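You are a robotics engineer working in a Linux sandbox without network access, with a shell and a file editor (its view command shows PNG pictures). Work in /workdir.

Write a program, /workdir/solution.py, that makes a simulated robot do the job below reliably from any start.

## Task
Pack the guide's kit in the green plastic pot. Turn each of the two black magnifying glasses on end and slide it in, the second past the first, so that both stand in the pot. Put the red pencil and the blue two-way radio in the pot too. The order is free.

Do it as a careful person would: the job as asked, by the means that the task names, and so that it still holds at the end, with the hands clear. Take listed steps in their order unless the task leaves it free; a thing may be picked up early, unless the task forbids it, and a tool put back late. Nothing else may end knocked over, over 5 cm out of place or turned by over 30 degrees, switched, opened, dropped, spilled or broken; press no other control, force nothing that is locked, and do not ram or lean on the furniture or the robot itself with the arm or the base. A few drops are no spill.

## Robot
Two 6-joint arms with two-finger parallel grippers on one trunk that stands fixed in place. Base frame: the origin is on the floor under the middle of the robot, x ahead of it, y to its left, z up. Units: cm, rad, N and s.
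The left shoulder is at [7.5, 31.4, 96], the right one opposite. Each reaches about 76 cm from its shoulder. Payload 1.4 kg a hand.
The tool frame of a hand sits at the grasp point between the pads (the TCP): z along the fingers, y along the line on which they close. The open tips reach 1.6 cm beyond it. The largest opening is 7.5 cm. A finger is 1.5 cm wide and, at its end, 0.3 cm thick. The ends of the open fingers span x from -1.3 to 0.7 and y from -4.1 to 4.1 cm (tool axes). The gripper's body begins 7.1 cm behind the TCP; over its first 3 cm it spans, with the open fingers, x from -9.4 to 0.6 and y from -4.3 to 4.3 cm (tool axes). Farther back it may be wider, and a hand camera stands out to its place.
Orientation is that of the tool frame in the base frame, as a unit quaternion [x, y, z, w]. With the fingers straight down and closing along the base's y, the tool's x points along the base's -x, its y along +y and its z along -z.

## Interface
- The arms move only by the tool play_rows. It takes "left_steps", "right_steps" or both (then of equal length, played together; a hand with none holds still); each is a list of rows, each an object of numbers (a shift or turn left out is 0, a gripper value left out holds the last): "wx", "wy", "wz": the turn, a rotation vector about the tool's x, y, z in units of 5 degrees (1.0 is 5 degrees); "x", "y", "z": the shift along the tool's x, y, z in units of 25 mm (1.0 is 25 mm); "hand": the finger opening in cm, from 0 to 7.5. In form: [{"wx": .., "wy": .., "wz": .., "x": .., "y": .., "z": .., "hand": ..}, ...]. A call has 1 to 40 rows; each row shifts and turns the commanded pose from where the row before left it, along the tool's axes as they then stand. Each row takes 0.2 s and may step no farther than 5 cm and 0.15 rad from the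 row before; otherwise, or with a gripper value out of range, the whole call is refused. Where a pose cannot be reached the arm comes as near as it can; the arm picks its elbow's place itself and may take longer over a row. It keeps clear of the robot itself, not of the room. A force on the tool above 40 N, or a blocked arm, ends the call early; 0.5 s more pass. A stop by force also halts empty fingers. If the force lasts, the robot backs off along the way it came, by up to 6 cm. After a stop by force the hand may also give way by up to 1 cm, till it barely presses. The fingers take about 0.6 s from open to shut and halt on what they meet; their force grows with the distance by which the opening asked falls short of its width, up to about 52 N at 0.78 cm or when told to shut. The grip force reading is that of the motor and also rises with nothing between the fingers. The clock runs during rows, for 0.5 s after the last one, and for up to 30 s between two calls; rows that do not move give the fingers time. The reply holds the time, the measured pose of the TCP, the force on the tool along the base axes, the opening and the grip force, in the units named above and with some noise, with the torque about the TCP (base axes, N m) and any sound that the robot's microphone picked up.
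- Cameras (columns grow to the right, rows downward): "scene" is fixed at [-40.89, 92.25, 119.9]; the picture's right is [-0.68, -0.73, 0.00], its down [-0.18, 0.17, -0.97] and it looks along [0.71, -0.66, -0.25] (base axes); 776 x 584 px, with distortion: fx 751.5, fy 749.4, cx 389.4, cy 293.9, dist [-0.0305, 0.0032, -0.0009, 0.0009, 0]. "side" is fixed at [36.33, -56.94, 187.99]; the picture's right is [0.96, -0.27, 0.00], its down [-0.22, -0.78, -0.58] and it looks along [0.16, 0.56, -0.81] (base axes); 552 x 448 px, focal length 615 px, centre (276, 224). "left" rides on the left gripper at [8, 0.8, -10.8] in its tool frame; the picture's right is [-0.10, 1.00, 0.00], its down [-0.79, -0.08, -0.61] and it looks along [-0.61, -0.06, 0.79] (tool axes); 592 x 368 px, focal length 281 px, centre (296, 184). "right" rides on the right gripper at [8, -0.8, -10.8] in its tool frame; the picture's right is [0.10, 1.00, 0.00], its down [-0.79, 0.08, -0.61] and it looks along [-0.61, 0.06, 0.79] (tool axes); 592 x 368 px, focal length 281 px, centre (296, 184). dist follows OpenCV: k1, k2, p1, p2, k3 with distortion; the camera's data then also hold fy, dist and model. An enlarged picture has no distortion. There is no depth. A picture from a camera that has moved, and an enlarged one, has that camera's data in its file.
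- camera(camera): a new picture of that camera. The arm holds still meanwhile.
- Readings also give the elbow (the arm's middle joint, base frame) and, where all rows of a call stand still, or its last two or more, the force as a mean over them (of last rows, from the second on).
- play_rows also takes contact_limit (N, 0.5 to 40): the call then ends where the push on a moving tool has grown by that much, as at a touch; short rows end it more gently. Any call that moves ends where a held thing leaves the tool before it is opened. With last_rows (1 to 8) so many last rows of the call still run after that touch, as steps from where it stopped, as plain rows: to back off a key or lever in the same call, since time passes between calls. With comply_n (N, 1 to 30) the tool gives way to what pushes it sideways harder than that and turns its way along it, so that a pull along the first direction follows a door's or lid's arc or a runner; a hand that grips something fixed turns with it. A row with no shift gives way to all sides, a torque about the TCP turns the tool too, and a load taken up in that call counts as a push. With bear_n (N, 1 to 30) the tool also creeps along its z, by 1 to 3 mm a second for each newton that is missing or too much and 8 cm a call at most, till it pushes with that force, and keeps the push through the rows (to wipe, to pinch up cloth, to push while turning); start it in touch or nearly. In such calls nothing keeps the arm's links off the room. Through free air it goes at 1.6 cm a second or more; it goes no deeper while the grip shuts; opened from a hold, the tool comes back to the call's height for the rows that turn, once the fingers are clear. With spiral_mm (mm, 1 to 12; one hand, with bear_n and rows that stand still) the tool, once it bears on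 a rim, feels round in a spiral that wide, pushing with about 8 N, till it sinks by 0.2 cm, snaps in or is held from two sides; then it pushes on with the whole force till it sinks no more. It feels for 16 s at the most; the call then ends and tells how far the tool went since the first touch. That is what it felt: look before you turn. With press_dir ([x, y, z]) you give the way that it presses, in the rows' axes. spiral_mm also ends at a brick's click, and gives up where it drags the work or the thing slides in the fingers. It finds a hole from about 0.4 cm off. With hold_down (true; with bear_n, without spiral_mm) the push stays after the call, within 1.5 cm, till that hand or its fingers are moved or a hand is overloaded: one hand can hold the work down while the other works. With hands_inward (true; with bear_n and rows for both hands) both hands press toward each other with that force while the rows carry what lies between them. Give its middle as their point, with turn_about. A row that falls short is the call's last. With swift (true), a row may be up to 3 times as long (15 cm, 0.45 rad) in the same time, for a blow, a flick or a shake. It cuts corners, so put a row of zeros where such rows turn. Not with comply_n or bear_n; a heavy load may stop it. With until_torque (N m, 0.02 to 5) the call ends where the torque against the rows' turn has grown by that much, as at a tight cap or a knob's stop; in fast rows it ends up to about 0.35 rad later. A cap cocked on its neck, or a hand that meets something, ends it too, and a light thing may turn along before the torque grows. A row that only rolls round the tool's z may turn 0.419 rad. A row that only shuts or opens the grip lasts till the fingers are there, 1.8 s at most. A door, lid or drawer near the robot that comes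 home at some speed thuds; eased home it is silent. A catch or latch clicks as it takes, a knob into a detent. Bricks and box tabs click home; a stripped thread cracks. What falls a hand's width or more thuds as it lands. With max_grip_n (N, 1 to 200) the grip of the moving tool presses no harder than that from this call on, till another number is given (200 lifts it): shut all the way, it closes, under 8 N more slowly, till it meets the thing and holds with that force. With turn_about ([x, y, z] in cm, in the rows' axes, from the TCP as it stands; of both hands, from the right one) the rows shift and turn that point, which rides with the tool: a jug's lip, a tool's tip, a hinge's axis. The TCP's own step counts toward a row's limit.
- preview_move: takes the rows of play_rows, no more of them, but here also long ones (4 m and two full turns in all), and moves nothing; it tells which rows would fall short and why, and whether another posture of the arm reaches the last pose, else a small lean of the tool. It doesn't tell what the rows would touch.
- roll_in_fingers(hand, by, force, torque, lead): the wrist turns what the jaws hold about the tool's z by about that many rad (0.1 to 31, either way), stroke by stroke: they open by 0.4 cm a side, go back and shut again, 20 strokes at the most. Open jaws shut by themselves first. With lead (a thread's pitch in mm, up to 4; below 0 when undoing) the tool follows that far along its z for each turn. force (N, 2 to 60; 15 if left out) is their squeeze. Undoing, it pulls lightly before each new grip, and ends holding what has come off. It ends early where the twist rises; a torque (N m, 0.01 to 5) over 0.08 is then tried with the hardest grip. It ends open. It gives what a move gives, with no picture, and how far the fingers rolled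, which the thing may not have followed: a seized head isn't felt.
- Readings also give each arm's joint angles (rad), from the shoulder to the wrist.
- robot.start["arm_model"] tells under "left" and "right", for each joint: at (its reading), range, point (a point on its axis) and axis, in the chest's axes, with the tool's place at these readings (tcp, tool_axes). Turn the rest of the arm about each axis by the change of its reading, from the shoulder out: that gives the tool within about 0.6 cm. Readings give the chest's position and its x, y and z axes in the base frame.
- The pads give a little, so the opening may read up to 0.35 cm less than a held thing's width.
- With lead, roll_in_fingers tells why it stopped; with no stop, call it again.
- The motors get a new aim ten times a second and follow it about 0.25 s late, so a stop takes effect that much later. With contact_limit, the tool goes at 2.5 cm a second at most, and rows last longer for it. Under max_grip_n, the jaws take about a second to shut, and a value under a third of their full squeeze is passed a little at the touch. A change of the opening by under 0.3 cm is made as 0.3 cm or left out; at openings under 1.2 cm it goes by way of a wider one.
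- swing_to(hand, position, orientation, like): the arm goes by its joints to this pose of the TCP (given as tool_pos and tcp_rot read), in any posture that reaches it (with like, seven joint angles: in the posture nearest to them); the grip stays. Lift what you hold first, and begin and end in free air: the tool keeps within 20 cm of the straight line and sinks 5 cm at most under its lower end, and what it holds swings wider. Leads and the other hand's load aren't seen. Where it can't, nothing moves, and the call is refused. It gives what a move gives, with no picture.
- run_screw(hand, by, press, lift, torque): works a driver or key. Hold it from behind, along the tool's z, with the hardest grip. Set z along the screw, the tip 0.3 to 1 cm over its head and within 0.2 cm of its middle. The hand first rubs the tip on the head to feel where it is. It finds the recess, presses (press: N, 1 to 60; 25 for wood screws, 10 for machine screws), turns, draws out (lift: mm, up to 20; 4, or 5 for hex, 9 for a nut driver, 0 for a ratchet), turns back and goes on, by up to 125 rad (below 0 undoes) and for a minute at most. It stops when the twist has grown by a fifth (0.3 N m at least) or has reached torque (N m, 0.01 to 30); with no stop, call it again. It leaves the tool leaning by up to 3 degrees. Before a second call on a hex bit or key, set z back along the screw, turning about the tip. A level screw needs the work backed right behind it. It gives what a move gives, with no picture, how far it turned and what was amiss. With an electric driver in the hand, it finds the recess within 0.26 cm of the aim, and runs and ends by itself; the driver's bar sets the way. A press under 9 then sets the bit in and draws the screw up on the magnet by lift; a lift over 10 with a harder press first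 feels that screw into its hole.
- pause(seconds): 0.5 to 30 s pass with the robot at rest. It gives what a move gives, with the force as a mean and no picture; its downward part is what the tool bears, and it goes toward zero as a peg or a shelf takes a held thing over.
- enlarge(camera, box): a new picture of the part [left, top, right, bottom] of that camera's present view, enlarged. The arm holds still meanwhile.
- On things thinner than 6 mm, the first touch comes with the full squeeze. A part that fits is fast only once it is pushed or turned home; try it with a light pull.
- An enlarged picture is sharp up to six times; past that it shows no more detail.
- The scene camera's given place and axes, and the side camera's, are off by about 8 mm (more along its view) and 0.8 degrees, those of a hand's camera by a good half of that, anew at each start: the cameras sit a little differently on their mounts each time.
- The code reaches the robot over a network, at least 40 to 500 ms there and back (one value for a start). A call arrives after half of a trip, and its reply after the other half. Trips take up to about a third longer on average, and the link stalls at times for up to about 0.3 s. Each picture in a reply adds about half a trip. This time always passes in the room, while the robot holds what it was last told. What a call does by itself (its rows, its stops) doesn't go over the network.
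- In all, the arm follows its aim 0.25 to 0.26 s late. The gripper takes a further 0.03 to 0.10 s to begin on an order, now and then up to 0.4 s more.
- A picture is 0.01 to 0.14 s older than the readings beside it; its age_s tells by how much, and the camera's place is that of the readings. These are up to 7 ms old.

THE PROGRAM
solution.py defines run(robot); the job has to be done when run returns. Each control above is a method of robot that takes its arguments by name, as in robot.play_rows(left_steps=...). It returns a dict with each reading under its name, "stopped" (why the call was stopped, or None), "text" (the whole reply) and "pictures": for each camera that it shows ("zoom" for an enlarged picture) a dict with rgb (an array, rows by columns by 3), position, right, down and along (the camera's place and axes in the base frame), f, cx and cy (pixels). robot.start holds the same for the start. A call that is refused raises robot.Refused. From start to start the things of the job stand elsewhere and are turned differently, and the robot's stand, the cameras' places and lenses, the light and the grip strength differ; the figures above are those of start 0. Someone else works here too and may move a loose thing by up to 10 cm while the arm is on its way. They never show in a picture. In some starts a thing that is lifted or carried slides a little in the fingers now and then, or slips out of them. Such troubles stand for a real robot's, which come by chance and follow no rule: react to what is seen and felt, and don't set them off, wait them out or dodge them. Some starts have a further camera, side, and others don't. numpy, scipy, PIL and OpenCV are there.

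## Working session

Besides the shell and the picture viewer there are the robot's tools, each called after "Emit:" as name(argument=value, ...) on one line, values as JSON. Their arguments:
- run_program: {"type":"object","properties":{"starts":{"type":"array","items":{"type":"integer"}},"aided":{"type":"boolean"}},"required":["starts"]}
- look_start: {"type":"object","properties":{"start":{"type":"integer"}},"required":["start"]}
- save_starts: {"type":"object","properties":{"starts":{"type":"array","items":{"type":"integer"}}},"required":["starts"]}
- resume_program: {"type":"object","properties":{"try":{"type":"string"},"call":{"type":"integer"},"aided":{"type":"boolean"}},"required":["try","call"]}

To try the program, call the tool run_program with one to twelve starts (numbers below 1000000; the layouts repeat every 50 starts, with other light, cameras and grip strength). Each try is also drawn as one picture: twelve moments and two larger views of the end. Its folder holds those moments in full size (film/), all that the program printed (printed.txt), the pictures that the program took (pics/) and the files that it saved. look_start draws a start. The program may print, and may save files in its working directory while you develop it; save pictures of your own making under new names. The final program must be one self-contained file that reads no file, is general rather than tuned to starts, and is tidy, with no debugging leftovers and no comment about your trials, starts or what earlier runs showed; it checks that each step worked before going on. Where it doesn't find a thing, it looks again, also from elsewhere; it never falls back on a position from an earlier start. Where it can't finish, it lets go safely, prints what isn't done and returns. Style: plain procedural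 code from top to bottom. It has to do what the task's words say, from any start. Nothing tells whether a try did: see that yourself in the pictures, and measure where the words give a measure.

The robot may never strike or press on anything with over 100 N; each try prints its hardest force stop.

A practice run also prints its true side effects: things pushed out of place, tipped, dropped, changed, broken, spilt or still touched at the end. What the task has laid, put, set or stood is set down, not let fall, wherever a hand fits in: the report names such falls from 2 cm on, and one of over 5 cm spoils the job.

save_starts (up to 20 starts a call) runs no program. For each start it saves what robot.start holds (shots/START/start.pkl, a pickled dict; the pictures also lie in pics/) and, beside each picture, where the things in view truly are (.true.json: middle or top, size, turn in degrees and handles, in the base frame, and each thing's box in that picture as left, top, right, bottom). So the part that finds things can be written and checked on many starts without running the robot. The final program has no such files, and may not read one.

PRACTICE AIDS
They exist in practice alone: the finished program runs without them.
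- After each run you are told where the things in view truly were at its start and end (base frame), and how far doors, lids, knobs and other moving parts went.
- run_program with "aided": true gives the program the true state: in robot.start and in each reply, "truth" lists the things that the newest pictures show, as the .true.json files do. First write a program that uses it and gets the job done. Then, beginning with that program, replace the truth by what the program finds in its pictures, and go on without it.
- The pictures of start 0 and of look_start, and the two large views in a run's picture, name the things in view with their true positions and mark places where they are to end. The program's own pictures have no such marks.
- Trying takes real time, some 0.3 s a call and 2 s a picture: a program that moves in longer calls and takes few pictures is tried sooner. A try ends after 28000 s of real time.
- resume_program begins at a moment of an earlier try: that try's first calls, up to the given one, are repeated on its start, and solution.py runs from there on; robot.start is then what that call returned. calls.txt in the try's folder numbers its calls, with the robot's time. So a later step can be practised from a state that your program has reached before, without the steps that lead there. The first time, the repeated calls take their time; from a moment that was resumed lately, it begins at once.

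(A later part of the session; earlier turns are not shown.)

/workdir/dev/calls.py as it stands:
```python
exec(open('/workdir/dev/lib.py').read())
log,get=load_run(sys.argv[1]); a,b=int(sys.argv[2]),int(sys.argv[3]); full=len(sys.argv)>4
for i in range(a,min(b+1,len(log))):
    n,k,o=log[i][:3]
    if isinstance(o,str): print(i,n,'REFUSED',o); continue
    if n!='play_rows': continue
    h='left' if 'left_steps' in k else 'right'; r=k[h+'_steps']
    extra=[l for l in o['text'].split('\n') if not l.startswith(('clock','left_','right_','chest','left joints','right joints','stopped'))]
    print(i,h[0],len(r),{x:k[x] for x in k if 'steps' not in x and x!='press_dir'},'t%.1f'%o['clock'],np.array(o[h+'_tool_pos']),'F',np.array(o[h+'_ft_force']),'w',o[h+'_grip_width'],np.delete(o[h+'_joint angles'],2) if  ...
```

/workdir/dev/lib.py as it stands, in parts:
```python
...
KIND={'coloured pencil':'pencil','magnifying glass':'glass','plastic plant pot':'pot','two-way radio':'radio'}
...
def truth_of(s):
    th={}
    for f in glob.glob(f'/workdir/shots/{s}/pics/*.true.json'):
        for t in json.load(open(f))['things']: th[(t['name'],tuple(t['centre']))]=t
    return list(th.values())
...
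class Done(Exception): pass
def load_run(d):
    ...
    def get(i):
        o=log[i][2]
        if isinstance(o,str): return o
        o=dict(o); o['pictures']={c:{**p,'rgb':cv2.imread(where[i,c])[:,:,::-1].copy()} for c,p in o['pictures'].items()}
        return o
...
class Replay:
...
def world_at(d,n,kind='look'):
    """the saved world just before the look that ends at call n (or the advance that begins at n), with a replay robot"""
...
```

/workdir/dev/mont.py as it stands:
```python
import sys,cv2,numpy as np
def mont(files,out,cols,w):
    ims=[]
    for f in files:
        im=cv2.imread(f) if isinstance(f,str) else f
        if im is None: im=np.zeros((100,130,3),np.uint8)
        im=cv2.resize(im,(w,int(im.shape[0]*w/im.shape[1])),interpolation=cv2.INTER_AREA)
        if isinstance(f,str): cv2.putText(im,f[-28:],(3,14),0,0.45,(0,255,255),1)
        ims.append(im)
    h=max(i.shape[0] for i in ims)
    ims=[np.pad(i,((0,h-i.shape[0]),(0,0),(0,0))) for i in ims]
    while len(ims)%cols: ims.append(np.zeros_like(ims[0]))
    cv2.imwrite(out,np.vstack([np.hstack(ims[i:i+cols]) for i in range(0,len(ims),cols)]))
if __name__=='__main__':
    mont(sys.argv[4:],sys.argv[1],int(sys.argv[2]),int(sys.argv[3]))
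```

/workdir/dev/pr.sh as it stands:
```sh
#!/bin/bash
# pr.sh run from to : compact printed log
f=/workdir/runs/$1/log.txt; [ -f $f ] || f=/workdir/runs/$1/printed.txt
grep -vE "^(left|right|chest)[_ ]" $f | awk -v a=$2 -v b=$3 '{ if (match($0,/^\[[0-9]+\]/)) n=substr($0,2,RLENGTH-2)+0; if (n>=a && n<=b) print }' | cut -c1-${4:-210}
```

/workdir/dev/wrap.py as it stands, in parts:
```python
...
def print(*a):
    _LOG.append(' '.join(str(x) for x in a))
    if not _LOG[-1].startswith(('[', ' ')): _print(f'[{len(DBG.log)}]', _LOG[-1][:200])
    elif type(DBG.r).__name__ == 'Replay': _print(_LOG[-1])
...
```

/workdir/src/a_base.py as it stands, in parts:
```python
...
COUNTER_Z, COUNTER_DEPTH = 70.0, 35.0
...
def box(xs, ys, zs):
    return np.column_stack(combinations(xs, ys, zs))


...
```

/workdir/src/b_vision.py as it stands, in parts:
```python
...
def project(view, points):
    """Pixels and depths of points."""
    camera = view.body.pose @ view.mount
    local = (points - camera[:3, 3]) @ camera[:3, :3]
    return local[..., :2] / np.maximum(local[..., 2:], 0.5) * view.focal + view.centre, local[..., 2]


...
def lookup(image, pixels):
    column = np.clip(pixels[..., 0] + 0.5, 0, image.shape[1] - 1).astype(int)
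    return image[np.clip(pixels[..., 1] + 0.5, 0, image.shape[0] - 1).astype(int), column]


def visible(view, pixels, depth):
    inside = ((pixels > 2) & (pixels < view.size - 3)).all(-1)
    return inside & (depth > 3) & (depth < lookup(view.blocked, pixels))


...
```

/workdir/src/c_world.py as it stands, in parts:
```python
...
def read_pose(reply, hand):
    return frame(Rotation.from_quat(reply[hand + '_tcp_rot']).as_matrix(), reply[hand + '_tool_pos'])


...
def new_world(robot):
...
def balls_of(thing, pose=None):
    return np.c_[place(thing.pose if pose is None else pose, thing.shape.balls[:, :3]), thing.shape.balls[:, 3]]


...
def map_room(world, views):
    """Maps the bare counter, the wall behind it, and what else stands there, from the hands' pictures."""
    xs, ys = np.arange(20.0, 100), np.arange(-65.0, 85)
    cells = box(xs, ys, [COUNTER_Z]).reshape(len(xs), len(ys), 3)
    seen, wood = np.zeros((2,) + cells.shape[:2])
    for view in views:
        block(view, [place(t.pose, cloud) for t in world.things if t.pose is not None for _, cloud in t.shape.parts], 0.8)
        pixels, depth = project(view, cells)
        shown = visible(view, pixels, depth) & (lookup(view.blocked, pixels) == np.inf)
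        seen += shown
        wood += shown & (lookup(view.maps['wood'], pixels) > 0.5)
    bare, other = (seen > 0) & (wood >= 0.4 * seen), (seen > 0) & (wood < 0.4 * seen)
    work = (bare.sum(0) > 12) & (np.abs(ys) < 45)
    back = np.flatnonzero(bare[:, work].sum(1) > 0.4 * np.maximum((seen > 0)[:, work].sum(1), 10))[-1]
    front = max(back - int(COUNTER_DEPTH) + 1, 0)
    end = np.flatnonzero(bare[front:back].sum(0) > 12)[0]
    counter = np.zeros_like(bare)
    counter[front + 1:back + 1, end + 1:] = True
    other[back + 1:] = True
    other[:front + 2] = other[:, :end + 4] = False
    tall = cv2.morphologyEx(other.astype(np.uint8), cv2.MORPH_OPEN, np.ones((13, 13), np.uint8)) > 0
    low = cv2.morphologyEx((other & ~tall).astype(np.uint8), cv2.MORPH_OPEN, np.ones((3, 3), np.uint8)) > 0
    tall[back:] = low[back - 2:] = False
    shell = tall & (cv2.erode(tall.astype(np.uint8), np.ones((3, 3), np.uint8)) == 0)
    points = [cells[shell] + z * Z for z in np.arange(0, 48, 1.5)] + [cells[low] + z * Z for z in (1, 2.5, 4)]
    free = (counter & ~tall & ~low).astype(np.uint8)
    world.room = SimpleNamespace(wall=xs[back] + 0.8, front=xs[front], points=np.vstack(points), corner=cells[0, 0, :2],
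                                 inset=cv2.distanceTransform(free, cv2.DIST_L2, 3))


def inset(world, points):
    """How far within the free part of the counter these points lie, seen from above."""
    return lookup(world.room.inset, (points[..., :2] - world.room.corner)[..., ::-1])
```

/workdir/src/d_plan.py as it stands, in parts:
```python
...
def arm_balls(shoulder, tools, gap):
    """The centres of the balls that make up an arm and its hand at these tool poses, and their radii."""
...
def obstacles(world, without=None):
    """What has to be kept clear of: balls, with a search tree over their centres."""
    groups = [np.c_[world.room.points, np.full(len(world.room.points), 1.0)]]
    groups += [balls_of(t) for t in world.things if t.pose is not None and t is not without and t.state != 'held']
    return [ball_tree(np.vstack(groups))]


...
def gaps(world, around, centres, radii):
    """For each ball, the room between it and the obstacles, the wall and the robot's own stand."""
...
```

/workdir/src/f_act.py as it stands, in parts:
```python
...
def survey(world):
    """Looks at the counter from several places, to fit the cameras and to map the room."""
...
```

```bash
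cd /workdir && bash dev/pr.sh 013_start25 200 250 250 | tail -20; python3 dev/calls.py runs/013_start25 200 245 | cut -c1-200; python3 dev/calls.py runs/013_start30 215 246 f | cut -c1-200
```

```text
[200] PLAN pencil held right insert lane -27 cost 1.0 dip 24 s 12.0
[206] look pot/c:sc8si8le9([58.8,3.1],52.0) gla/p:sc8si7le4(-0.1 0.3 0.1) gla/p:si9le6(-0.0 -0.1 0.1) pen/h:sc9si9le9ri9(0.1 0.2 -0.5) rad/p:sc6si9le9(0.1 -0.4 0.3) err [ 1 -1 -1] [-3 -1  3]
  line up [0.7 0.  0.3] [ 0.1 -0.7  0.6]
[212] look pot/c:sc8si8le9([58.8,3.1],52.0) gla/p:sc8si7le4(-0.1 0.3 0.1) gla/p:si9le6(0.1 -0.2 0.1) pen/h:sc9si9le9ri9(0.0 0.4 -0.4) rad/p:sc6si9le9(0.1 -0.4 0.4) err [ 1 -1  0] [-3 -1  3]
  line up [0.2 0.2 0. ] [ 0.1 -0.3 -0. ]
  step lag [ 0.  -0.1 -1.3]
[217] look pot/c:sc8si8le9([58.8,3.1],52.0) gla/p:si6(0.1 0.2 0.3) gla/p:si7le5(0.2 -0.3 0.1) pen/h:sc9si9le9ri9(-0.0 0.4 1.2) rad/p:sc7si9le8ri8(0.0 -0.1 0.6) err [ 1 -1 -1] [-3 -3  3]
  line up [ 1.5  1.4 -0.3] [-0.2  0.1 -3. ]
[224] look pot/c:sc8si8le8ri6([58.8,3.1],52.0) gla/p:sc8si6(-0.0 0.4 0.1) gla/p:si8le7(0.1 -0.4 -0.0) pen/h:sc8si9le9ri9(0.1 0.2 4.1) rad/p:sc6si8le8ri8(0.1 0.0 0.6) err [ 2 -1  0] [-1 -3 -3]
  line up [-2.4 -0.2  5. ] [-0.2  0.1 -3. ]
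[230] look pot/c:sc8si8le9ri6([58.8,3.1],52.0) gla/p:sc5si6le5(0.2 0.0 0.5) gla/p:si8le7(0.1 -0.1 0.2) pen/h:sc9si6ri9(-0.1 0.5 6.9) rad/p:sc5si8le9ri9(0.0 0.0 0.6) err [ 2 -1  1] [-2 -3 -3]
  line up [-0.3  0.4  1.3] [ 0.1 -0.3 -3. ]
[238] look pot/c:sc9si8le9ri9([58.8,3.1],52.0) gla/p:sc6si5le5ri8(0.2 -0.1 0.1) gla/p:si9le6(0.0 -0.1 0.1) pen/h:si5(0.1 0.2 9.6) rad/p:si9le9(0.2 -0.4 0.3) err [ 2 -1  1] [-1 -2 -1]
  line up [ 0.6 -1.5 -2.9] [-0.3  0.2 -3. ]
  step lag [-2.5 -2.8 -6.2]
Setback: something is in the way of the right hand
[249] look pot/c:sc8si8le8ri9([57.4,1.6],46.0)(1.0 1.6 -0.1) gla/p:sc6si6(-0.2 -2.5 0.5) gla/p:si6(0.3 -0.6 0.1) pen/h:sc5le9ri9(0.6 1.0 6.7) rad/p:sc6si8le8ri8(0.0 -0.4 0.3) err [2 0 1] [-1 -2 -3]
[249] PLAN pencil held right transfer [ 52. -19.] cost 4.9 dip 0 s 5.2
200 l 16 {} t284.3 [50.22 15.39 96.29] F [1.3 0.9 1.7] w 7.5  
201 r 32 {} t291.5 [54.69 -0.   97.8 ] F [2.9 0.4 0.7] w 0.81  
206 r 1 {} t296.1 [54.71 -0.27 97.79] F [ 6.2  3.4 -1. ] w 0.81  
207 r 1 {} t297.1 [54.75 -0.87 98.29] F [5.7 2.7 0.1] w 0.81  
212 r 6 {} t302.7 [54.88 -1.17 92.  ] F [0.3 0.6 2.2] w 0.81  
217 r 1 {} t307.4 [55.   -1.31 90.23] F [-2.  -0.5  2.6] w 0.81  
218 r 1 {} t308.5 [55.05 -1.45 89.4 ] F [-0.1  0.4  1.5] w 0.81  
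219 r 1 {} t309.4 [55.07 -1.4  89.17] F [0.9 0.1 2.1] w 0.81  
224 r 1 {} t314.1 [54.73 -1.12 87.41] F [-7.2 -2.7  1.7] w 0.81  
225 r 1 {} t315.1 [54.9  -1.04 86.35] F [-5.  -1.9  1.4] w 0.81  
230 r 1 {} t319.7 [55.13 -1.15 84.88] F [-5.4 -1.1  2.3] w 0.81  
231 r 1 {} t320.6 [55.25 -1.27 83.92] F [ 0.2 -0.2  2. ] w 0.81  
232 r 1 {} t321.6 [55.27 -1.28 83.63] F [-0.8  0.8  1.6] w 0.81  
233 r 1 {} t322.8 [55.23 -1.28 83.62] F [0.4 0.6 1.9] w 0.81  
238 r 1 {} t327.8 [55.4  -0.95 83.23] F [ 1.3 -0.2  3.6] w 0.81  
239 r 1 {} t328.8 [55.55 -0.53 83.09] F [-1.5 -1.1  6.5] w 0.81  
240 r 1 {} t329.9 [55.57 -0.4  82.99] F [-4.  -2.3  8.8] w 0.81  
241 r 1 {} t330.9 [55.68 -0.4  82.93] F [-1.2 -0.5  9.2] w 0.81  
242 r 5 {} t332.7 [57.37  1.82 81.91] F [-2.4  1.7 14.6] w 0.72  
243 r 15 {} t336.5 [56.96  1.77 87.48] F [-1.8 -1.  -2.7] w 0.73  
244 l 16 {} t340.6 [ 25.35  38.02 103.04] F [ 3.1 -0.4  1.4] w 7.5  
215 l 16 {} t350.9 [ 43.49  20.22 100.31] F [-2.1 -0.5 -0.1] w 7.45 [ 0.2   0.15  1.61  0.9   1.32 -0.45] 
216 r 8 {} t353.4 [ 56.     8.34 100.79] F [-5.  -2.8 -3. ] w 0.88 [ 0.54  0.96  0.56  0.73  1.03 -0.36] 
221 r 2 {} t358.6 [ 56.01   8.23 100.22] F [ 6.6  2.5 -0.7] w 0.88 [ 0.56  0.96  0.55  0.76  1.15 -0.32] 
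222 r 1 {} t359.7 [55.76  8.47 99.25] F [-11.3  -7.4  -5.7] w 0.88 [ 0.58  0.96  0.57  0.76  1.2  -0.27] 
223 r 1 {} t360.8 [55.64  8.49 99.84] F [-6.8 -4.7 -5.5] w 0.88 [ 0.58  0.96  0.55  0.77  1.2  -0.26] 
224 r 1 {} t361.9 [55.63  8.45 99.83] F [-6.4 -4.7 -4.6] w 0.88 [ 0.58  0.96  0.55  0.78  1.21 -0.26] 
229 r 1 {} t366.9 [55.56  8.69 99.25] F [5.4 2.9 0.1] w 0.88 [ 0.59  0.97  0.56  0.77  1.25 -0.25] 
230 r 1 {} t368.1 [55.32  8.67 99.7 ] F [-7.  -5.2 -5.3] w 0.88 [ 0.6   0.97  0.53  0.8   1.26 -0.24] 
231 r 1 {} t369.4 [55.58  8.79 98.85] F [10.2  5.4  0.7] w 0.88 [ 0.6   0.98  0.55  0.77  1.26 -0.23] 
232 r 1 {} t370.6 [55.32  8.79 99.22] F [-8.7 -6.3 -5.8] w 0.88 [ 0.6   0.98  0.53  0.79  1.26 -0.23] 
237 r 1 {} t375.8 [55.26  8.72 99.25] F [12.4  8.5  0.8] w 0.88 [ 0.59  0.98  0.54  0.8   1.23 -0.26] 
238 r 1 {} t376.9 [55.01  8.58 98.99] F [-0.1  0.1 -3.2] w 0.88 [ 0.6   0.97  0.55  0.8   1.23 -0.28] 
239 r 1 {} t378.1 [54.84  8.68 99.65] F [10.6  6.6  0.6] w 0.88 [ 0.6   0.97  0.53  0.82  1.22 -0.28] 
240 r 1 {} t379.2 [54.81  8.71 99.55] F [-4.1 -2.4 -4.4] w 0.88 [ 0.6   0.97  0.53  0.82  1.22 -0.28] 
245 r 1 {} t384.2 [54.89  8.62 99.66] F [-2.5 -0.5 -3.4] w 0.88 [ 0.6   0.97  0.53  0.82  1.22 -0.28] 
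246 r 1 {} t385.5 [ 54.93   8.63 100.  ] F [-5.7 -2.9 -4.3] w 0.88 [ 0.59  0.97  0.52  0.82  1.22 -0.28] 
```

```bash
cd /workdir && for a in "16 136 150" "39 14 28" "30 40 55" "15 66 100"; do set -- $a; echo "== $1"; bash dev/pr.sh 013_start$1 $2 $3 200 | grep -v "^  step"; python3 dev/calls.py runs/013_start$1 $(( $3 - 12 )) $3 | cut -c1-170; done
```

```text
== 16
[140] look pot/c:sc9si8le9([68.3,-12.5],0.0) gla/c:sc7si9le8ri9 gla/p:sc8si8(0.0 0.1 0.0) pen/c:sc9si9 rad/c:sc8si7le7 err [-1  0  0] [1 0 0]
  hover off [-1.1  0.8  0.9] [-0.3 -0.2 -0.8]
  grasp off [ 0.2  0.1 -0.1] [-0.2 -0.1 -0.2]
  width 0.0 40.4
Setback: the first glass is not in the fingers
140 r 1 {} t170.3 [49.45 -1.73 77.23] F [-3.5 -2.3  0.8] w 3.23  
141 r 4 {} t171.6 [49.57 -1.67 72.6 ] F [-5.6 -4.4  1.5] w 3.23  
142 r 1 {} t172.4 [49.96 -1.43 72.72] F [0.6 0.4 0.8] w 3.23  
143 r 9 {'bear_n': 3} t174.8 [50.   -1.47 71.83] F [-9.4 -7.7  6.4] w 3.23  
144 r 1 {} t175.7 [49.97 -1.44 71.8 ] F [-5.9 -3.3  4.8] w 2.03  
145 r 4 {'bear_n': 3} t177.1 [50.01 -1.49 71.78] F [-1.  -1.6  5.5] w 2.05  
146 r 1 {} t178.1 [49.66 -1.72 71.66] F [-1.5 -1.2  5.9] w 0.0  
147 r 1 {} t179.7 [50.48 -1.14 71.97] F [2.  2.  0.1] w 3.18  
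148 r 5 {} t181.3 [49.7  -1.65 76.37] F [ 5.8  4.1 -1.4] w 3.2  
149 r 28 {} t187.5 [ 25.93 -38.09 102.74] F [-2.4  2.  -3.9] w 3.2  
150 r 1 {} t189.0 [ 25.94 -38.08 102.76] F [-0.8  1.6 -2.6] w 7.49  
== 39
[19] look pot/c:sc9si9([59.1,3.2],-67.0) gla/c:sc9 gla/c:sc9si7le9 pen/c:sc9si9ri9 rad/c:sc8si9ri9 err [ 0 -3  0] [ 3  0 -3]
  hover off [-0.   2.9 -0.3] [-0.   0.1 -0.9]
  grasp off [ 0.2 -1.   0.1] [ 0.3 -0.  -0.6]
  width 0.0 36.3
Setback: the first glass is not in the fingers
19 l 1 {} t32.6 [42.12 26.33 76.61] F [-6.6 -0.9  2. ] w 3.2  
20 l 4 {} t34.0 [42.02 25.78 72.39] F [-2.9  0.4  3. ] w 3.2  
21 l 1 {} t34.8 [42.03 25.75 72.17] F [-2.2  0.5  3.9] w 3.2  
22 l 9 {'bear_n': 3} t37.2 [41.99 25.77 71.48] F [-2.7  0.6  6.6] w 3.24  
23 l 1 {} t38.3 [41.64 25.83 71.49] F [-4.2  0.1  7.7] w 2.05  
24 l 4 {'bear_n': 3} t39.7 [41.64 25.83 71.49] F [-4.   1.9  6.8] w 2.05  
25 l 1 {} t40.7 [41.69 25.83 71.49] F [-3.6  2.4  7. ] w 0.0  
26 l 1 {} t41.7 [42.98 25.62 71.51] F [-2.1  1.   5.1] w 3.2  
27 l 5 {} t43.4 [42.77 25.8  76.76] F [-2.  -0.2 -2.8] w 3.2  
28 l 16 {} t47.2 [ 26.31  37.85 103.07] F [-0.9  1.5 -0.6] w 3.2  
== 30
[44] look pot/c:sc9le9ri9([59.4,8.2],66.0) gla/c:sc9si9ri9 gla/c:sc9si9le9 pen/c:sc9ri9 rad/c:sc9si7ri9 err [3 1 1] [-2 -4  0]
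  hover off [ 0.  -1.8 -0.8] [-0.3 -0.6 -0.5]
  grasp off [ 0.   0.7 -0. ] [-0.2 -0.  -1.2]
  width 0.0 42.1
Setback: the second glass is not in the fingers
44 l 1 {} t91.1 [49.31 25.73 76.24] F [ 6.5  0.1 -1.9] w 3.15  
45 l 1 {} t92.2 [49.23 25.63 76.26] F [ 6.2 -0.6 -1.3] w 3.15  
46 l 1 {} t93.3 [49.3  25.6  76.55] F [ 4.8  0.  -3.8] w 3.15  
47 l 3 {} t94.8 [50.08 25.47 73.83] F [-0.4 -0.8  2.3] w 3.15  
48 l 1 {} t95.9 [49.39 25.61 72.58] F [-0.2 -0.4  1.1] w 3.15  
49 l 9 {'bear_n': 3} t98.7 [49.43 25.56 72.43] F [-2.9  0.   6.2] w 3.15  
50 l 1 {} t100.0 [49.64 25.6  72.42] F [-3.9  0.9  5. ] w 2.05  
51 l 4 {'bear_n': 3} t101.7 [49.65 25.61 72.41] F [-5.   1.3  6.2] w 2.02  
52 l 1 {} t103.0 [49.77 25.62 72.4 ] F [-3.2  1.1  5.4] w 0.0  
53 l 1 {} t104.5 [50.5  25.59 72.49] F [-1.3  0.   6.5] w 3.2  
54 l 5 {} t106.4 [49.59 25.68 77.22] F [ 4.8 -0.1 -2.5] w 3.2  
55 l 16 {} t110.5 [ 25.8   37.77 102.73] F [ 0.8 -0.9 -0.1] w 3.2  
== 15
[68] look pot/c:sc9si8le8ri9([58.5,1.1],-66.0) gla/c:ri9 gla/p:sc9si9ri8(0.1 -0.0 0.1) pen/c:sc9 rad/c:sc9le9 err [-3  5  1] [1 1 1]
[68] PLAN first glass counter left insert lane -28 cost 2.0 dip -0 s 15.0
[75] look pot/c:sc9si9ri9([58.5,1.1],-66.0) gla/c:sc9si9le7ri9 gla/p:si8(0.2 0.2 -0.3) pen/c:sc9si9ri9 rad/c:sc9si8ri9 err [-2 -1  5] [2 0 1]
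  hover off [-0.7  1.5 -1.2] [-0.1  0.3 -1.4]
Setback: stopped in row 1 (left hand): the arm was blocked; the commanded pose is now the measured one
[83] look pot/c:sc8si9le8ri9([58.5,1.1],-66.0) gla/c:sc9si9le9ri9 gla/p:sc9si8le8(-0.0 -0.0 0.0) pen/c:sc9si9ri9 rad/c:sc9si8le9ri9 err [-2  2  5] [2 0 1]
[83] PLAN first glass counter left insert lane -28 cost 3.0 dip -0 s 15.0
[89] look pot/c:sc9si9ri9([58.5,1.1],-66.0) gla/c:sc9si9ri9 gla/p:si7(0.1 0.1 -0.1) pen/c:sc9si9ri9 rad/c:sc9si8ri9 err [-3  0  3] [2 0 1]
  hover off [-0.9  1.5  0.1] [-0.7 -0.4 -0.3]
  grasp off [-0.   0.  -0.2] [-0.1 -0.1 -0.9]
  width 0.0 40.8
Setback: the first glass is not in the fingers
89 l 1 {} t108.4 [56.35 37.43 76.84] F [-7.  -2.2  0.6] w 3.23   hardest press of base, trunk or arm so far: 36 N stops so far: 1
90 l 3 {} t109.6 [57.57 36.96 73.85] F [-10.4  -1.7   6.6] w 3.19   hardest press of base, trunk or arm so far: 36 N stops so far: 1
91 l 1 {} t110.4 [57.72 36.94 73.64] F [-12.1  -1.1   8.4] w 3.18   hardest press of base, trunk or arm so far: 36 N stops so far: 1
92 l 1 {} t111.3 [57.87 36.93 73.27] F [-14.8  -3.3   9.3] w 3.18   hardest press of base, trunk or arm so far: 36 N stops so far: 1
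93 l 1 {} t112.1 [58.22 37.   73.24] F [-13.9  -2.    9. ] w 3.18   hardest press of base, trunk or arm so far: 36 N stops so far: 1
94 l 9 {'bear_n': 3} t114.5 [58.26 37.01 73.28] F [-6.8 -0.4  7.7] w 3.18   hardest press of base, trunk or arm so far: 36 N stops so far: 1
95 l 1 {} t115.5 [58.22 36.97 72.78] F [-5.8 -0.7  5.8] w 1.93   hardest press of base, trunk or arm so far: 36 N stops so far: 1
96 l 4 {'bear_n': 3} t116.9 [58.22 36.97 72.76] F [-7.5 -0.9  6.8] w 1.95   hardest press of base, trunk or arm so far: 36 N stops so far: 1
97 l 1 {} t117.9 [58.89 36.93 73.12] F [-5.3 -0.8  4.9] w 0.0   hardest press of base, trunk or arm so far: 36 N stops so far: 1
98 l 1 {} t119.1 [58.23 37.17 72.97] F [-6.2  0.2  8. ] w 3.17   hardest press of base, trunk or arm so far: 36 N stops so far: 1
99 l 5 {} t120.7 [56.84 37.05 77.85] F [ 1.9 -0.1 -1.9] w 3.19   hardest press of base, trunk or arm so far: 36 N stops so far: 1
100 l 16 {} t124.5 [ 26.1   37.33 102.54] F [ 1.5  3.1 -0.3] w 3.19   hardest press of base, trunk or arm so far: 36 N stops so far: 1
```

```bash
cd /workdir && cat > dev/tr.py <<'E'
exec(open('/workdir/dev/lib.py').read())
log=pickle.load(open('/workdir/runs/'+sys.argv[1]+'/calls.pkl','rb')); last={}
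for i in range(int(sys.argv[2]),min(int(sys.argv[3])+1,len(log))):
    o=log[i][2]
    if isinstance(o,str): continue
    for t in o.get('truth') or []:
        k=t['name']; key=(k,tuple(t['centre']),t.get('yaw'))
        if key not in last and (len(sys.argv)<5 or sys.argv[4] in k): print(i,k,t['centre'],t.get('yaw'),t.get('size'))
        last[key]=1
E
for a in "16 134 158" "39 14 36" "30 40 62" "15 66 108"; do set -- $a; echo "== $1"; python3 dev/tr.py 013_start$1 $2 $3 glass; done; python3 dev/calls.py runs/013_start15 68 78 f | cut -c1-250;  python3 dev/show.py 013_start15 300 75 89
```

```text
== 16
134 magnifying glass [53.0, -6.7, 70.6] 121.0 [18.3, 8.6, 1.2]
134 magnifying glass [71.9, -11.6, 78.7] 16.0 [18.3, 8.6, 1.2]
140 magnifying glass [52.6, -0.4, 70.6] 122.0 [18.3, 8.6, 1.2]
147 magnifying glass [53.2, -0.1, 70.6] 118.0 [18.3, 8.6, 1.2]
== 39
14 magnifying glass [58.8, 29.1, 70.6] 5.0 [18.3, 8.6, 1.2]
14 magnifying glass [41.1, 19.8, 70.6] 81.0 [18.3, 8.6, 1.2]
19 magnifying glass [44.3, 15.8, 70.6] 82.0 [18.3, 8.6, 1.2]
26 magnifying glass [44.4, 15.8, 70.6] 81.0 [18.3, 8.6, 1.2]
== 30
40 magnifying glass [49.4, 31.8, 70.6] -92.0 [18.3, 8.6, 1.2]
40 magnifying glass [40.7, 5.8, 70.6] -85.0 [18.3, 8.6, 1.2]
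47 magnifying glass [50.6, 24.3, 70.6] -92.0 [18.3, 8.6, 1.2]
48 magnifying glass [50.7, 23.8, 70.6] -92.0 [18.3, 8.6, 1.2]
50 magnifying glass [50.4, 23.7, 70.6] -92.0 [18.3, 8.6, 1.2]
52 magnifying glass [50.7, 23.8, 70.6] -93.0 [18.3, 8.6, 1.2]
53 magnifying glass [50.1, 23.8, 70.6] -93.0 [18.3, 8.6, 1.2]
54 magnifying glass [49.8, 23.9, 70.6] -94.0 [18.3, 8.6, 1.2]
== 15
66 magnifying glass [56.9, 30.6, 70.6] 77.0 [18.3, 8.6, 1.2]
66 magnifying glass [61.5, -0.9, 78.8] -34.0 [18.3, 8.6, 1.2]
95 magnifying glass [57.4, 30.5, 70.6] 73.0 [18.3, 8.6, 1.2]
97 magnifying glass [58.0, 30.3, 70.6] 69.0 [18.3, 8.6, 1.2]
99 magnifying glass [57.9, 30.2, 70.6] 69.0 [18.3, 8.6, 1.2]
68 r 16 {} t84.1 [ 26.07 -37.86 102.49] F [-0.4 -1.2 -2.3] w 7.5 [-0.36 -0.27  1.86  1.3   1.5  -0.36] 
69 l 1 {} t84.9 [55.9   1.64 89.89] F [ 2.6 -1.2 -1.9] w 3.25 [ 0.53  0.61  1.98 -0.79  1.61 -0.06] 
70 l 20 {} t89.5 [57.68 37.25 79.2 ] F [-14.9  -4.7   2.6] w 3.25 [-0.23  1.04  1.03  0.86  1.51  1.04]  the left forearm leant on something, up to 10 N
75 l 1 {} t92.3 [57.07 37.05 79.53] F [-16.9  -6.7   6.8] w 3.25 [-0.23  1.06  0.96  0.95  1.5   1.03]  the left forearm leant on something, up to 18 N
76 l 1 {} t93.4 [56.63 36.91 79.84] F [6.4 0.9 1.1] w 3.25 [-0.23  1.07  0.94  0.99  1.5   1.01] stopped in row 1 (left hand): the arm was blocked; the commanded pose is now the measured one the left forearm leant on something, up to 44 N hardest pre
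77 l 16 {} t97.2 [ 26.32  38.17 102.47] F [ 2.5 -0.8  2. ] w 3.25 [-0.37 -0.29  1.88  1.27  1.48 -0.41]  the left forearm leant on something, up to 7 N hardest press of base, trunk or arm so far: 36 N stops so far: 1
78 l 1 {} t98.2 [ 26.34  38.11 102.49] F [2.3 1.1 2.4] w 7.46 [-0.37 -0.29  1.88  1.27  1.48 -0.41]  hardest press of base, trunk or arm so far: 36 N stops so far: 1
```

View /workdir/dev/m1.png

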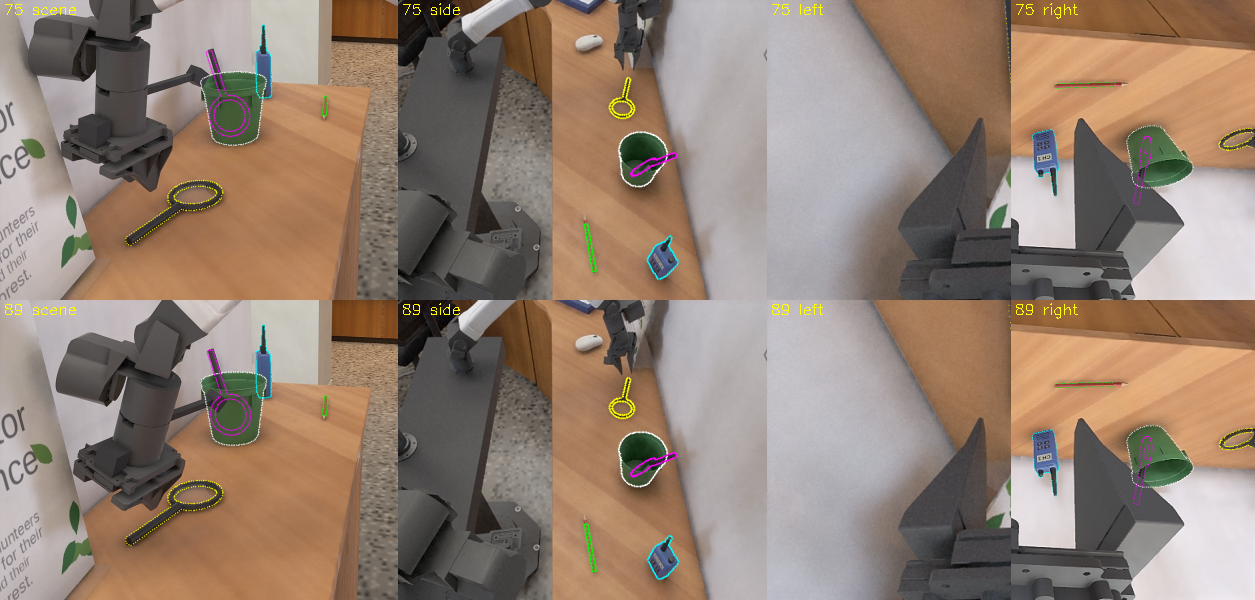

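```bash
cd /workdir && grep -l "leant" runs/01[1-3]_*/calls.pkl; cat > dev/t8.py <<'E'
exec(open('/workdir/dev/lib.py').read())
d='/workdir/runs/013_start15'; log,get=load_run(d)
w,tag=world_at(d,75)
print('wall',w.room.wall,'front',w.room.front)
P=w.room.points; P=P[P[:,2]<71.2]; print('room pts near', P[(P[:,1]<60)&(P[:,0]>45)][:,:2].astype(int).tolist()[:90])
for n in (70,76,90,92):
    o=log[n][2]; T=read_pose(o,'left'); c,r=arm_balls(w.shoulder['left'],T,3.2)
    g=gaps(w,obstacles(w),c,r); 
    for i in list(range(len(r)-5,len(r))): print(n,i,c[i],r[i],'%.1f'%g[i])
    print('min',g.min(),g.argmin(),c[g.argmin()])
for t in json.load(open(glob.glob('/workdir/shots/15/pics/*scene*.true.json')[0]))['things']: print(t['name'],t.get('centre'),t.get('size'),t.get('yaw'))
E
python3 dev/t8.py; cat runs/013_start15/printed.txt | tail -12 | cut -c1-300
```

```text
runs/013_start15/calls.pkl
wall 71.8 front 37.0
room pts near [[59, 54], [59, 55], [59, 56], [59, 57], [59, 58], [59, 59], [60, 54], [61, 54], [62, 54], [63, 54], [64, 54], [65, 54], [66, 54], [67, 54], [68, 54], [69, 54], [70, 32], [70, 33], [70, 34], [70, 35], [70, 36], [70, 37], [70, 38], [70, 39], [70, 40], [70, 41], [70, 42], [70, 43], [70, 44], [70, 45], [70, 46], [70, 47], [70, 48], [70, 49], [70, 50], [70, 51], [70, 52], [70, 53], [70, 54], [70, 55], [70, 56], [70, 57], [70, 58], [70, 59], [46, 57], [46, 58], [46, 59], [47, 57], [47, 58], [47, 59], [48, 58], [48, 59], [49, 59], [50, 59], [59, 45], [59, 46], [59, 47], [59, 48], [59, 49], [59, 50], [59, 51], [59, 52], [59, 53], [60, 45], [60, 46], [60, 47], [60, 48], [60, 49], [60, 50], [60, 51], [60, 52], [60, 53], [61, 45], [61, 46], [61, 47], [61, 48], [61, 49], [61, 50], [61, 51], [61, 52], [61, 53], [62, 45], [62, 46], [62, 47], [62, 48], [62, 49], [62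, 50], [62, 51], [62, 52], [62, 53]]
70 87 [ 49.06  40.07 104.22] 4.0 18.7
70 88 [ 53.8   41.18 102.91] 4.0 14.0
70 89 [ 54.32  41.3  100.47] 3.6 13.9
70 90 [58.65 42.31 96.41] 3.3 9.8
70 91 [61.32 42.93 97.  ] 3.3 4.4
min 4.38352768825131 91 [61.32 42.93 97.  ]
76 87 [ 49.71  40.22 104.69] 4.0 18.1
76 88 [ 54.53  41.35 103.67] 4.0 13.3
76 89 [ 54.86  41.43 101.2 ] 3.6 13.3
76 90 [58.89 42.37 96.83] 3.3 9.6
76 91 [61.59 43.   97.21] 3.3 4.1
min 4.109516533622023 91 [61.59 43.   97.21]
90 87 [45.92 40.55 99.06] 4.0 21.9
90 88 [50.01 41.64 96.32] 4.0 17.8
90 89 [50.86 41.86 93.98] 3.6 17.3
90 90 [55.69 43.14 90.61] 3.3 12.8
90 91 [58.22 43.81 91.6 ] 3.3 10.3
min 1.412579560385787 22 [56.72 37.51 71.78]
92 87 [46.15 40.41 98.53] 4.0 21.6
92 88 [50.23 41.47 95.76] 4.0 17.6
92 89 [51.09 41.69 93.42] 3.6 17.1
92 90 [55.94 42.94 90.08] 3.3 12.6
92 91 [58.47 43.6  91.07] 3.3 10.0
min 0.8768144806527867 22 [57.02 37.49 71.2 ]
magnifying glass [56.9, 30.6, 70.6] [18.3, 8.6, 1.2] 77.0
plastic plant pot [58.5, 1.1, 76.0] [13.0, 13.0, 12.0] -66.0
magnifying glass [42.0, 12.7, 70.6] [18.3, 8.6, 1.2] -95.0
coloured pencil [44.1, -20.6, 70.4] [1.0, 14.0, 0.8] 9.0
two-way radio [61.2, -26.4, 79.2] [5.8, 3.4, 18.5] -63.0
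computer mouse [45.2, 57.9, 71.9] [6.3, 11.2, 3.8] -60.0
award certificate stand [61.0, 57.9, 92.0] [30.0, 11.0, 44.1] -88.0
[77] Setback: stopped in row 1 (left hand): the arm was blocked; the commanded pose is now the measured one
[98] Setback: the first glass is not in the fingers
[309] The kit is packed.
real 1043 cpu 75
```

```bash
cd /workdir && cat > dev/t9.py <<'E'
exec(open('/workdir/dev/lib.py').read())
for s in range(50):
    out=[]
    T=truth_of(s)
    for t in T:
        if t['name'] not in KIND: out.append('%s%s%s y%d'%(t['name'][:12],np.round(t['centre']).astype(int).tolist(),np.round(t['size']).astype(int).tolist(),t['yaw']))
    ymax=max(t['centre'][1] for t in T if t['name'] in KIND)
    print(s,'ymax %d'%ymax,' '.join(out).replace(', ',','))
E
python3 dev/t9.py
```

```text
0 ymax 37 computer mou[50,62,72][6,11,4] y-60
1 ymax 20 award certif[56,45,92][30,11,44] y-88 computer mou[40,45,72][6,11,4] y-60
2 ymax 18 award certif[56,48,92][30,11,44] y-88 computer mou[40,48,72][6,11,4] y-60
3 ymax 32 computer mou[45,59,72][6,11,4] y-60 award certif[61,59,92][30,11,44] y-88
4 ymax 38 
5 ymax 26 computer mou[45,54,72][6,11,4] y-60 award certif[61,54,92][30,11,44] y-88
6 ymax 24 computer mou[45,50,72][6,11,4] y-60 award certif[61,50,92][30,11,44] y-88
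7 ymax 41 
8 ymax 37 computer mou[45,64,72][6,11,4] y-60 award certif[61,64,92][30,11,44] y-88
9 ymax 31 computer mou[45,62,72][6,11,4] y-60 award certif[61,62,92][30,11,44] y-88
10 ymax 35 computer mou[50,63,72][6,11,4] y-60
11 ymax 20 computer mou[50,48,72][6,11,4] y-60 award certif[66,48,92][30,11,44] y-88
12 ymax 17 computer mou[45,45,72][6,11,4] y-60 award certif[61,45,92][30,11,44] y-88
13 ymax 24 award certif[56,50,92][30,11,44] y-88 computer mou[40,50,72][6,11,4] y-60
14 ymax 34 
15 ymax 30 computer mou[45,58,72][6,11,4] y-60 award certif[61,58,92][30,11,44] y-88
16 ymax 17 computer mou[50,45,72][6,11,4] y-60 award certif[66,45,92][30,11,44] y-88
17 ymax 26 computer mou[45,53,72][6,11,4] y-60 award certif[61,53,92][30,11,44] y-88
18 ymax 37 computer mou[50,58,72][6,11,4] y-60 award certif[66,58,92][30,11,44] y-88
19 ymax 36 computer mou[45,63,72][6,11,4] y-60 award certif[61,63,92][30,11,44] y-88
20 ymax 34 computer mou[50,63,72][6,11,4] y-60
21 ymax 29 computer mou[45,60,72][6,11,4] y-60 award certif[61,60,92][30,11,44] y-88
22 ymax 29 computer mou[40,56,72][6,11,4] y-60 award certif[56,56,92][30,11,44] y-88
23 ymax 34 computer mou[45,61,72][6,11,4] y-60 award certif[61,61,92][30,11,44] y-88
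24 ymax 20 computer mou[46,48,72][6,11,4] y-60 award certif[62,48,92][30,11,44] y-88
25 ymax 25 
26 ymax 17 computer mou[45,48,72][6,11,4] y-60 award certif[61,48,92][30,11,44] y-88
27 ymax 16 award certif[52,43,92][30,11,44] y-88 computer mou[37,43,72][6,11,4] y-60
28 ymax 39 
29 ymax 25 computer mou[50,54,72][6,11,4] y-60 award certif[66,54,92][30,11,44] y-88
30 ymax 39 
31 ymax 43 computer mou[45,69,72][6,11,4] y-60
32 ymax 29 computer mou[45,54,72][6,11,4] y-60 award certif[61,54,92][30,11,44] y-88
33 ymax 27 computer mou[45,57,72][6,11,4] y-60 award certif[61,57,92][30,11,44] y-88
34 ymax 13 computer mou[45,45,72][6,11,4] y-60 award certif[61,45,92][30,11,44] y-88
35 ymax 26 
36 ymax 37 
37 ymax 31 computer mou[50,64,72][6,11,4] y-60
38 ymax 13 award certif[56,40,92][30,11,44] y-88 computer mou[40,40,72][6,11,4] y-60
39 ymax 29 computer mou[45,53,72][6,11,4] y-60 award certif[61,53,92][30,11,44] y-88
40 ymax 23 
41 ymax 39 
42 ymax 31 computer mou[45,63,72][6,11,4] y-60 award certif[61,63,92][30,11,44] y-88
43 ymax 14 computer mou[45,45,72][6,11,4] y-60 award certif[61,45,92][30,11,44] y-88
44 ymax 19 
45 ymax 31 computer mou[45,54,72][6,11,4] y-60 award certif[61,54,92][30,11,44] y-88
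46 ymax 38 
47 ymax 24 
48 ymax 24 award certif[55,48,92][30,11,44] y-88 computer mou[39,48,72][6,11,4] y-60
49 ymax 19 award certif[51,48,92][30,11,44] y-88 computer mou[35,48,72][6,11,4] y-60
```

```bash
cd /workdir && ls runs | tr '\n' ' '; cat dev/t7.py | head -30; cat > dev/t10.py <<'E'
exec(open('/workdir/dev/lib.py').read())
import io,contextlib
ims=[]
for d in sys.argv[1:]:
    r=Replay(d); w=new_world(r)
    _m=map_room
    def map_room(world,views,_m=_m):
        world.V=views; _m(world,views)
    try: survey(w)
    except Done as e: print(d,e); map_room=_m; continue
    map_room=_m
    tr={t['name']:t for n,k,o in r.log[:14] if not isinstance(o,str) for t in o.get('truth') or []}
    st=tr.get('award certificate stand'); P=w.room.points; T=P[P[:,2]>80]
    print(d[-11:],'wall',w.room.wall,'stand',st and (st['centre'][0]-5.5,st['centre'][1]-15),'tall from',(T[:,0].min(),T[:,1].min()) if len(T) else None)
    for v in w.V: v.maps={k:v.maps[k].astype(np.float16) for k in ('wood','bright')}
    w.robot=None; w.now=None
    for t in w.things: t.sightings=[]
    pickle.dump((w,tr),open('/workdir/dev/room_%s.pkl'%d.split('start')[1],'wb'))
E
python3 dev/t10.py runs/013_* runs/011_start{8,14,31}
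```

```text
004_start3 005_start30 005_start4 005_start8 005_start9 006_start3 007_start0 007_start1 007_start10 007_start14 007_start15 007_start19 007_start21 007_start24 007_start27 007_start31 007_start37 007_start4 008_start25 009_start25 010_start0 010_start14 010_start25 010_start27 011_start0 011_start12 011_start14 011_start16 011_start27 011_start31 011_start39 011_start8 012_start12 012_start15 012_start16 012_start17 012_start30 012_start39 012_start44 012_start47 013_start0 013_start1 013_start12 013_start15 013_start16 013_start17 013_start25 013_start27 013_start30 013_start39 013_start44 013_start47 exec(open('/workdir/dev/lib.py').read())
def describe(p):
    if not np.isfinite(p.cost): return 'NONE'
    g=p.grip; dip=np.degrees(np.arcsin(-g[2,2])); 
    return f"{p.hand[0]}{'T' if p.berth is None else 'D'}{p.cost:.1f}/d{dip:.0f}/s{g[2,3]:.0f}"
for d in sys.argv[1:]:
    states,room=pickle.load(open(d+'/states.pkl','rb')); n=[x[0] for x in states if x[1][0]=='advance'][0]
    w,tag=world_at(d,n,'advance'); o=''; t0=time.time()
    if w.room.wall%1==0.5: w.room.wall+=0.3
    for t in packing_order(w):
        for k in range(4):
            p=plan_fetch(w,t); o+=' '+describe(p)
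            if not np.isfinite(p.cost): break
            if p.berth is None: t.pose=p.spot; continue
            if w.lane is None: w.lane=p.lane
            t.pose=in_pot(w,p.berth[-1]); t.state='packed'
            if t.kind=='glass': t.pose=shift(t.pose[:3,3])@turn(np.cross(Z,[np.cos(w.lane),np.sin(w.lane),0]),.2)@shift(-t.pose[:3,3])@t.pose
            break
        o+=' |'
    print(d[-7:],o,f'{time.time()-t0:.0f}s',flush=True)
/013_start0 wall 76.8 stand None tall from (np.float64(64.0), np.float64(58.0))
/013_start1 wall 66.8 stand (50.5, 29.9) tall from (np.float64(54.0), np.float64(40.0))
013_start12 wall 70.8 stand (55.5, 30.200000000000003) tall from (np.float64(58.0), np.float64(42.0))
013_start15 wall 71.8 stand (55.5, 42.9) tall from (np.float64(59.0), np.float64(32.0))
013_start16 wall 76.8 stand (60.5, 29.700000000000003) tall from (np.float64(64.0), np.float64(44.0))
013_start17 wall 75.8 stand (55.7, 38.0) tall from (np.float64(59.0), np.float64(50.0))
013_start25 wall 71.8 stand (55.5, 29.200000000000003) tall from (np.float64(58.0), np.float64(23.0))
013_start27 wall 66.8 stand (47.0, 28.0) tall from (np.float64(50.0), np.float64(37.0))
013_start30 wall 71.8 stand (55.5, 44.0) tall from (np.float64(59.0), np.float64(55.0))
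013_start39 wall 71.8 stand (55.5, 37.7) tall from (np.float64(58.0), np.float64(23.0))
013_start44 wall 76.8 stand (55.2, 33.0) tall from (np.float64(59.0), np.float64(43.0))
013_start47 wall 70.8 stand (55.5, 25.0) tall from (np.float64(58.0), np.float64(33.0))
runs/011_start8 diverged at 2: play_rows vs camera
runs/011_start14 diverged at 2: play_rows vs camera
runs/011_start31 diverged at 2: play_rows vs camera
```

```bash
cd /workdir && cat > dev/t11.py <<'E'
exec(open('/workdir/dev/lib.py').read())
w,tr=pickle.load(open('/workdir/dev/room_%s.pkl'%sys.argv[1],'rb'))
ims=[];maps=[]
xs, ys = np.arange(20.0, 100,.5), np.arange(-65.0, 85,.5)
cells = box(xs, ys, [COUNTER_Z]).reshape(len(xs), len(ys), 3)
for v in w.V:
    ims.append(cv2.resize(v.rgb[:,:,::-1],(400,249)))
    px,dep=project(v,cells); sh=visible(v,px,dep)&(lookup(v.blocked,px)==np.inf)
    im=lookup(v.rgb[:,:,::-1],px)*sh[...,None]; maps.append(cv2.resize(im[::-1,::-1].copy(),(400,213)))
cv2.imwrite('dev/m1.png',np.vstack([np.hstack(ims[:3]),np.hstack(maps[:3]),np.hstack(ims[3:]),np.hstack(maps[3:])]))
E
python3 dev/t11.py 15
```

```text
(no output)
```

View /workdir/dev/m1.png

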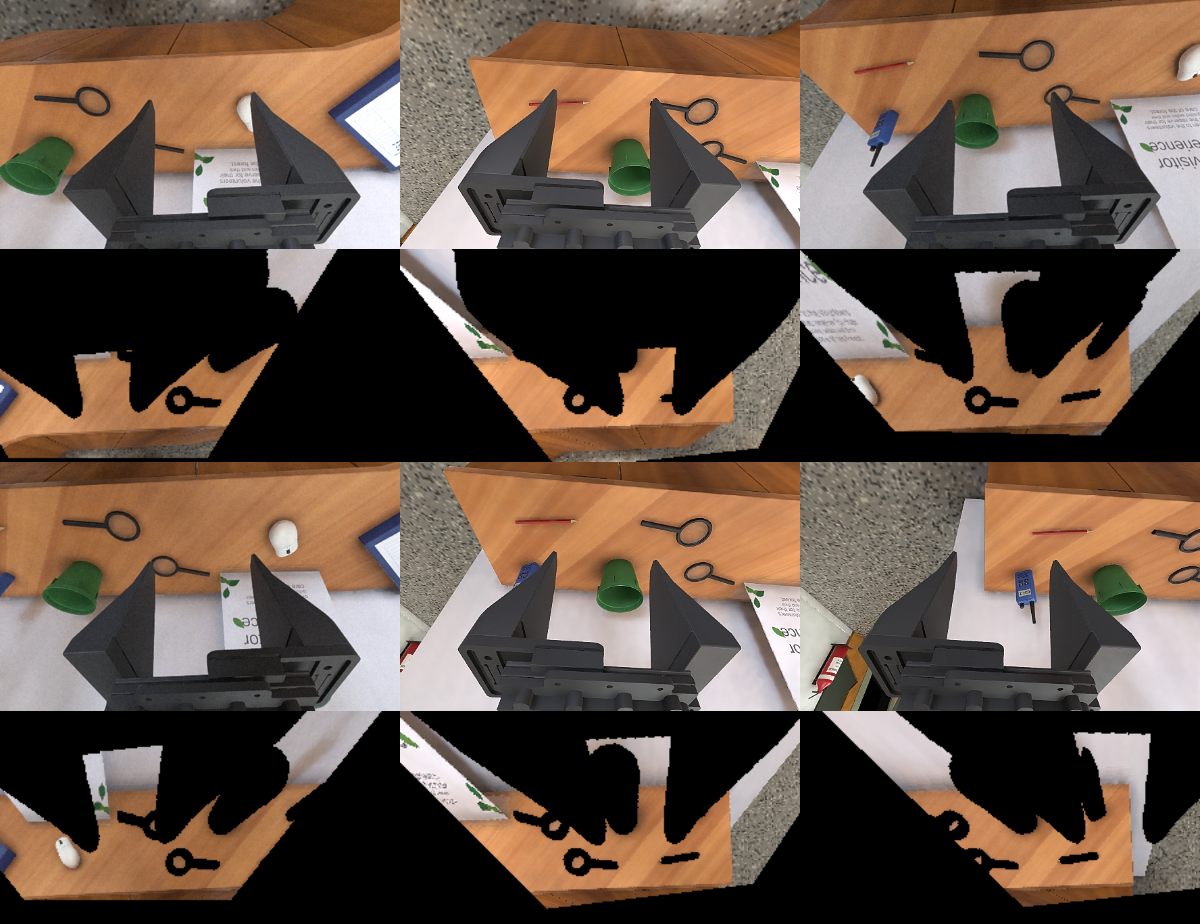

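```bash
cd /workdir && python3 - <<'E'
p='src/c_world.py'; s=open(p).read()
a=s.index("    counter = np.zeros_like(bare)\n"); b=s.index("def inset(world")
s=s[:a]+'''    counter = np.zeros_like(bare)
    counter[front + 1:back + 1, end + 1:] = True
    other[back - 1:] = other[:front + 2] = other[:, :end + 4] = False
    other = cv2.morphologyEx(other.astype(np.uint8), cv2.MORPH_OPEN, np.ones((3, 3), np.uint8))
    _, patch, sizes, _ = cv2.connectedComponentsWithStats(other)
    large = other * (sizes[patch, cv2.CC_STAT_AREA] > 120)
    tall = cv2.dilate(np.maximum.accumulate(large), np.ones((3, 5), np.uint8))
    shell = (tall > cv2.erode(tall, np.ones((3, 3), np.uint8))) & counter
    points = [cells[shell] + z * Z for z in np.arange(0, 48, 1.5)] + [cells[other > tall] + z * Z for z in (1, 2.5, 4)]
    free = counter * (1 - (tall | other))
    world.room = SimpleNamespace(wall=xs[back] + 0.8, front=xs[front], points=np.vstack(points), corner=cells[0, 0, :2],
                                 inset=cv2.distanceTransform(free, cv2.DIST_L2, 3))


'''+s[b:]
s=s.replace('''    """Maps the bare counter, the wall behind it, and what else stands there, from the hands' pictures."""''','''    """Maps the bare counter, the wall behind it, and what else stands there, from the hands' pictures.

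    What hides a large patch of the counter is taken to be tall and to reach back to the wall.
    """''')
open(p,'w').write(s)
E
cat > dev/t12.py <<'E'
exec(open('/workdir/dev/lib.py').read())
ims=[]
for f in sorted(glob.glob('/workdir/dev/room_*.pkl')):
    w,tr=pickle.load(open(f,'rb')); map_room(w,w.V)
    st=tr.get('award certificate stand'); P=w.room.points; T=P[P[:,2]>80]
    print(f[-7:-4],'wall',w.room.wall,'stand',st and np.round((st['centre'][0]-5.5,st['centre'][1]-15),1),'tall from',(T[:,:2].min(0)) if len(T) else None)
    im=np.dstack([np.clip(w.room.inset*30,0,255).astype(np.uint8)]*3)
    for p in P: im[int(p[0]-20),int(p[1]+65)]=(0,255,0)
    for p in T: im[int(p[0]-20),int(p[1]+65)]=(0,0,255)
    for t in w.things:
        for p in balls_of(t): im[int(p[0]-20),int(p[1]+65)]=(255,100,0)
    im=cv2.resize(im[:60][::-1,::-1].copy(),None,fx=2,fy=2,interpolation=0); cv2.putText(im,f[-7:-4],(260,112),0,0.5,(0,255,255)); ims.append(im)
while len(ims)%4: ims.append(0*ims[0])
cv2.imwrite('dev/m1.png',np.vstack([np.hstack(ims[i:i+4]) for i in range(0,len(ims),4)]))
E
python3 dev/t12.py
```

```text
m_0 wall 76.8 stand None tall from [63. 47.]
m_1 wall 66.8 stand [50.5 29.9] tall from [53. 31.]
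_12 wall 70.8 stand [55.5 30.2] tall from [57. 31.]
_15 wall 71.8 stand [55.5 42.9] tall from [57. 43.]
_16 wall 76.8 stand [60.5 29.7] tall from [63. 31.]
_17 wall 75.8 stand [55.7 38. ] tall from [58. 38.]
_25 wall 71.8 stand [55.5 29.2] tall from [57. 31.]
_27 wall 66.8 stand [47. 28.] tall from [49. 29.]
_30 wall 71.8 stand [55.5 44. ] tall from [58. 45.]
_39 wall 71.8 stand [55.5 37.7] tall from [57. 38.]
_44 wall 76.8 stand [55.2 33. ] tall from [58. 33.]
_47 wall 70.8 stand [55.5 25. ] tall from [57. 25.]
```

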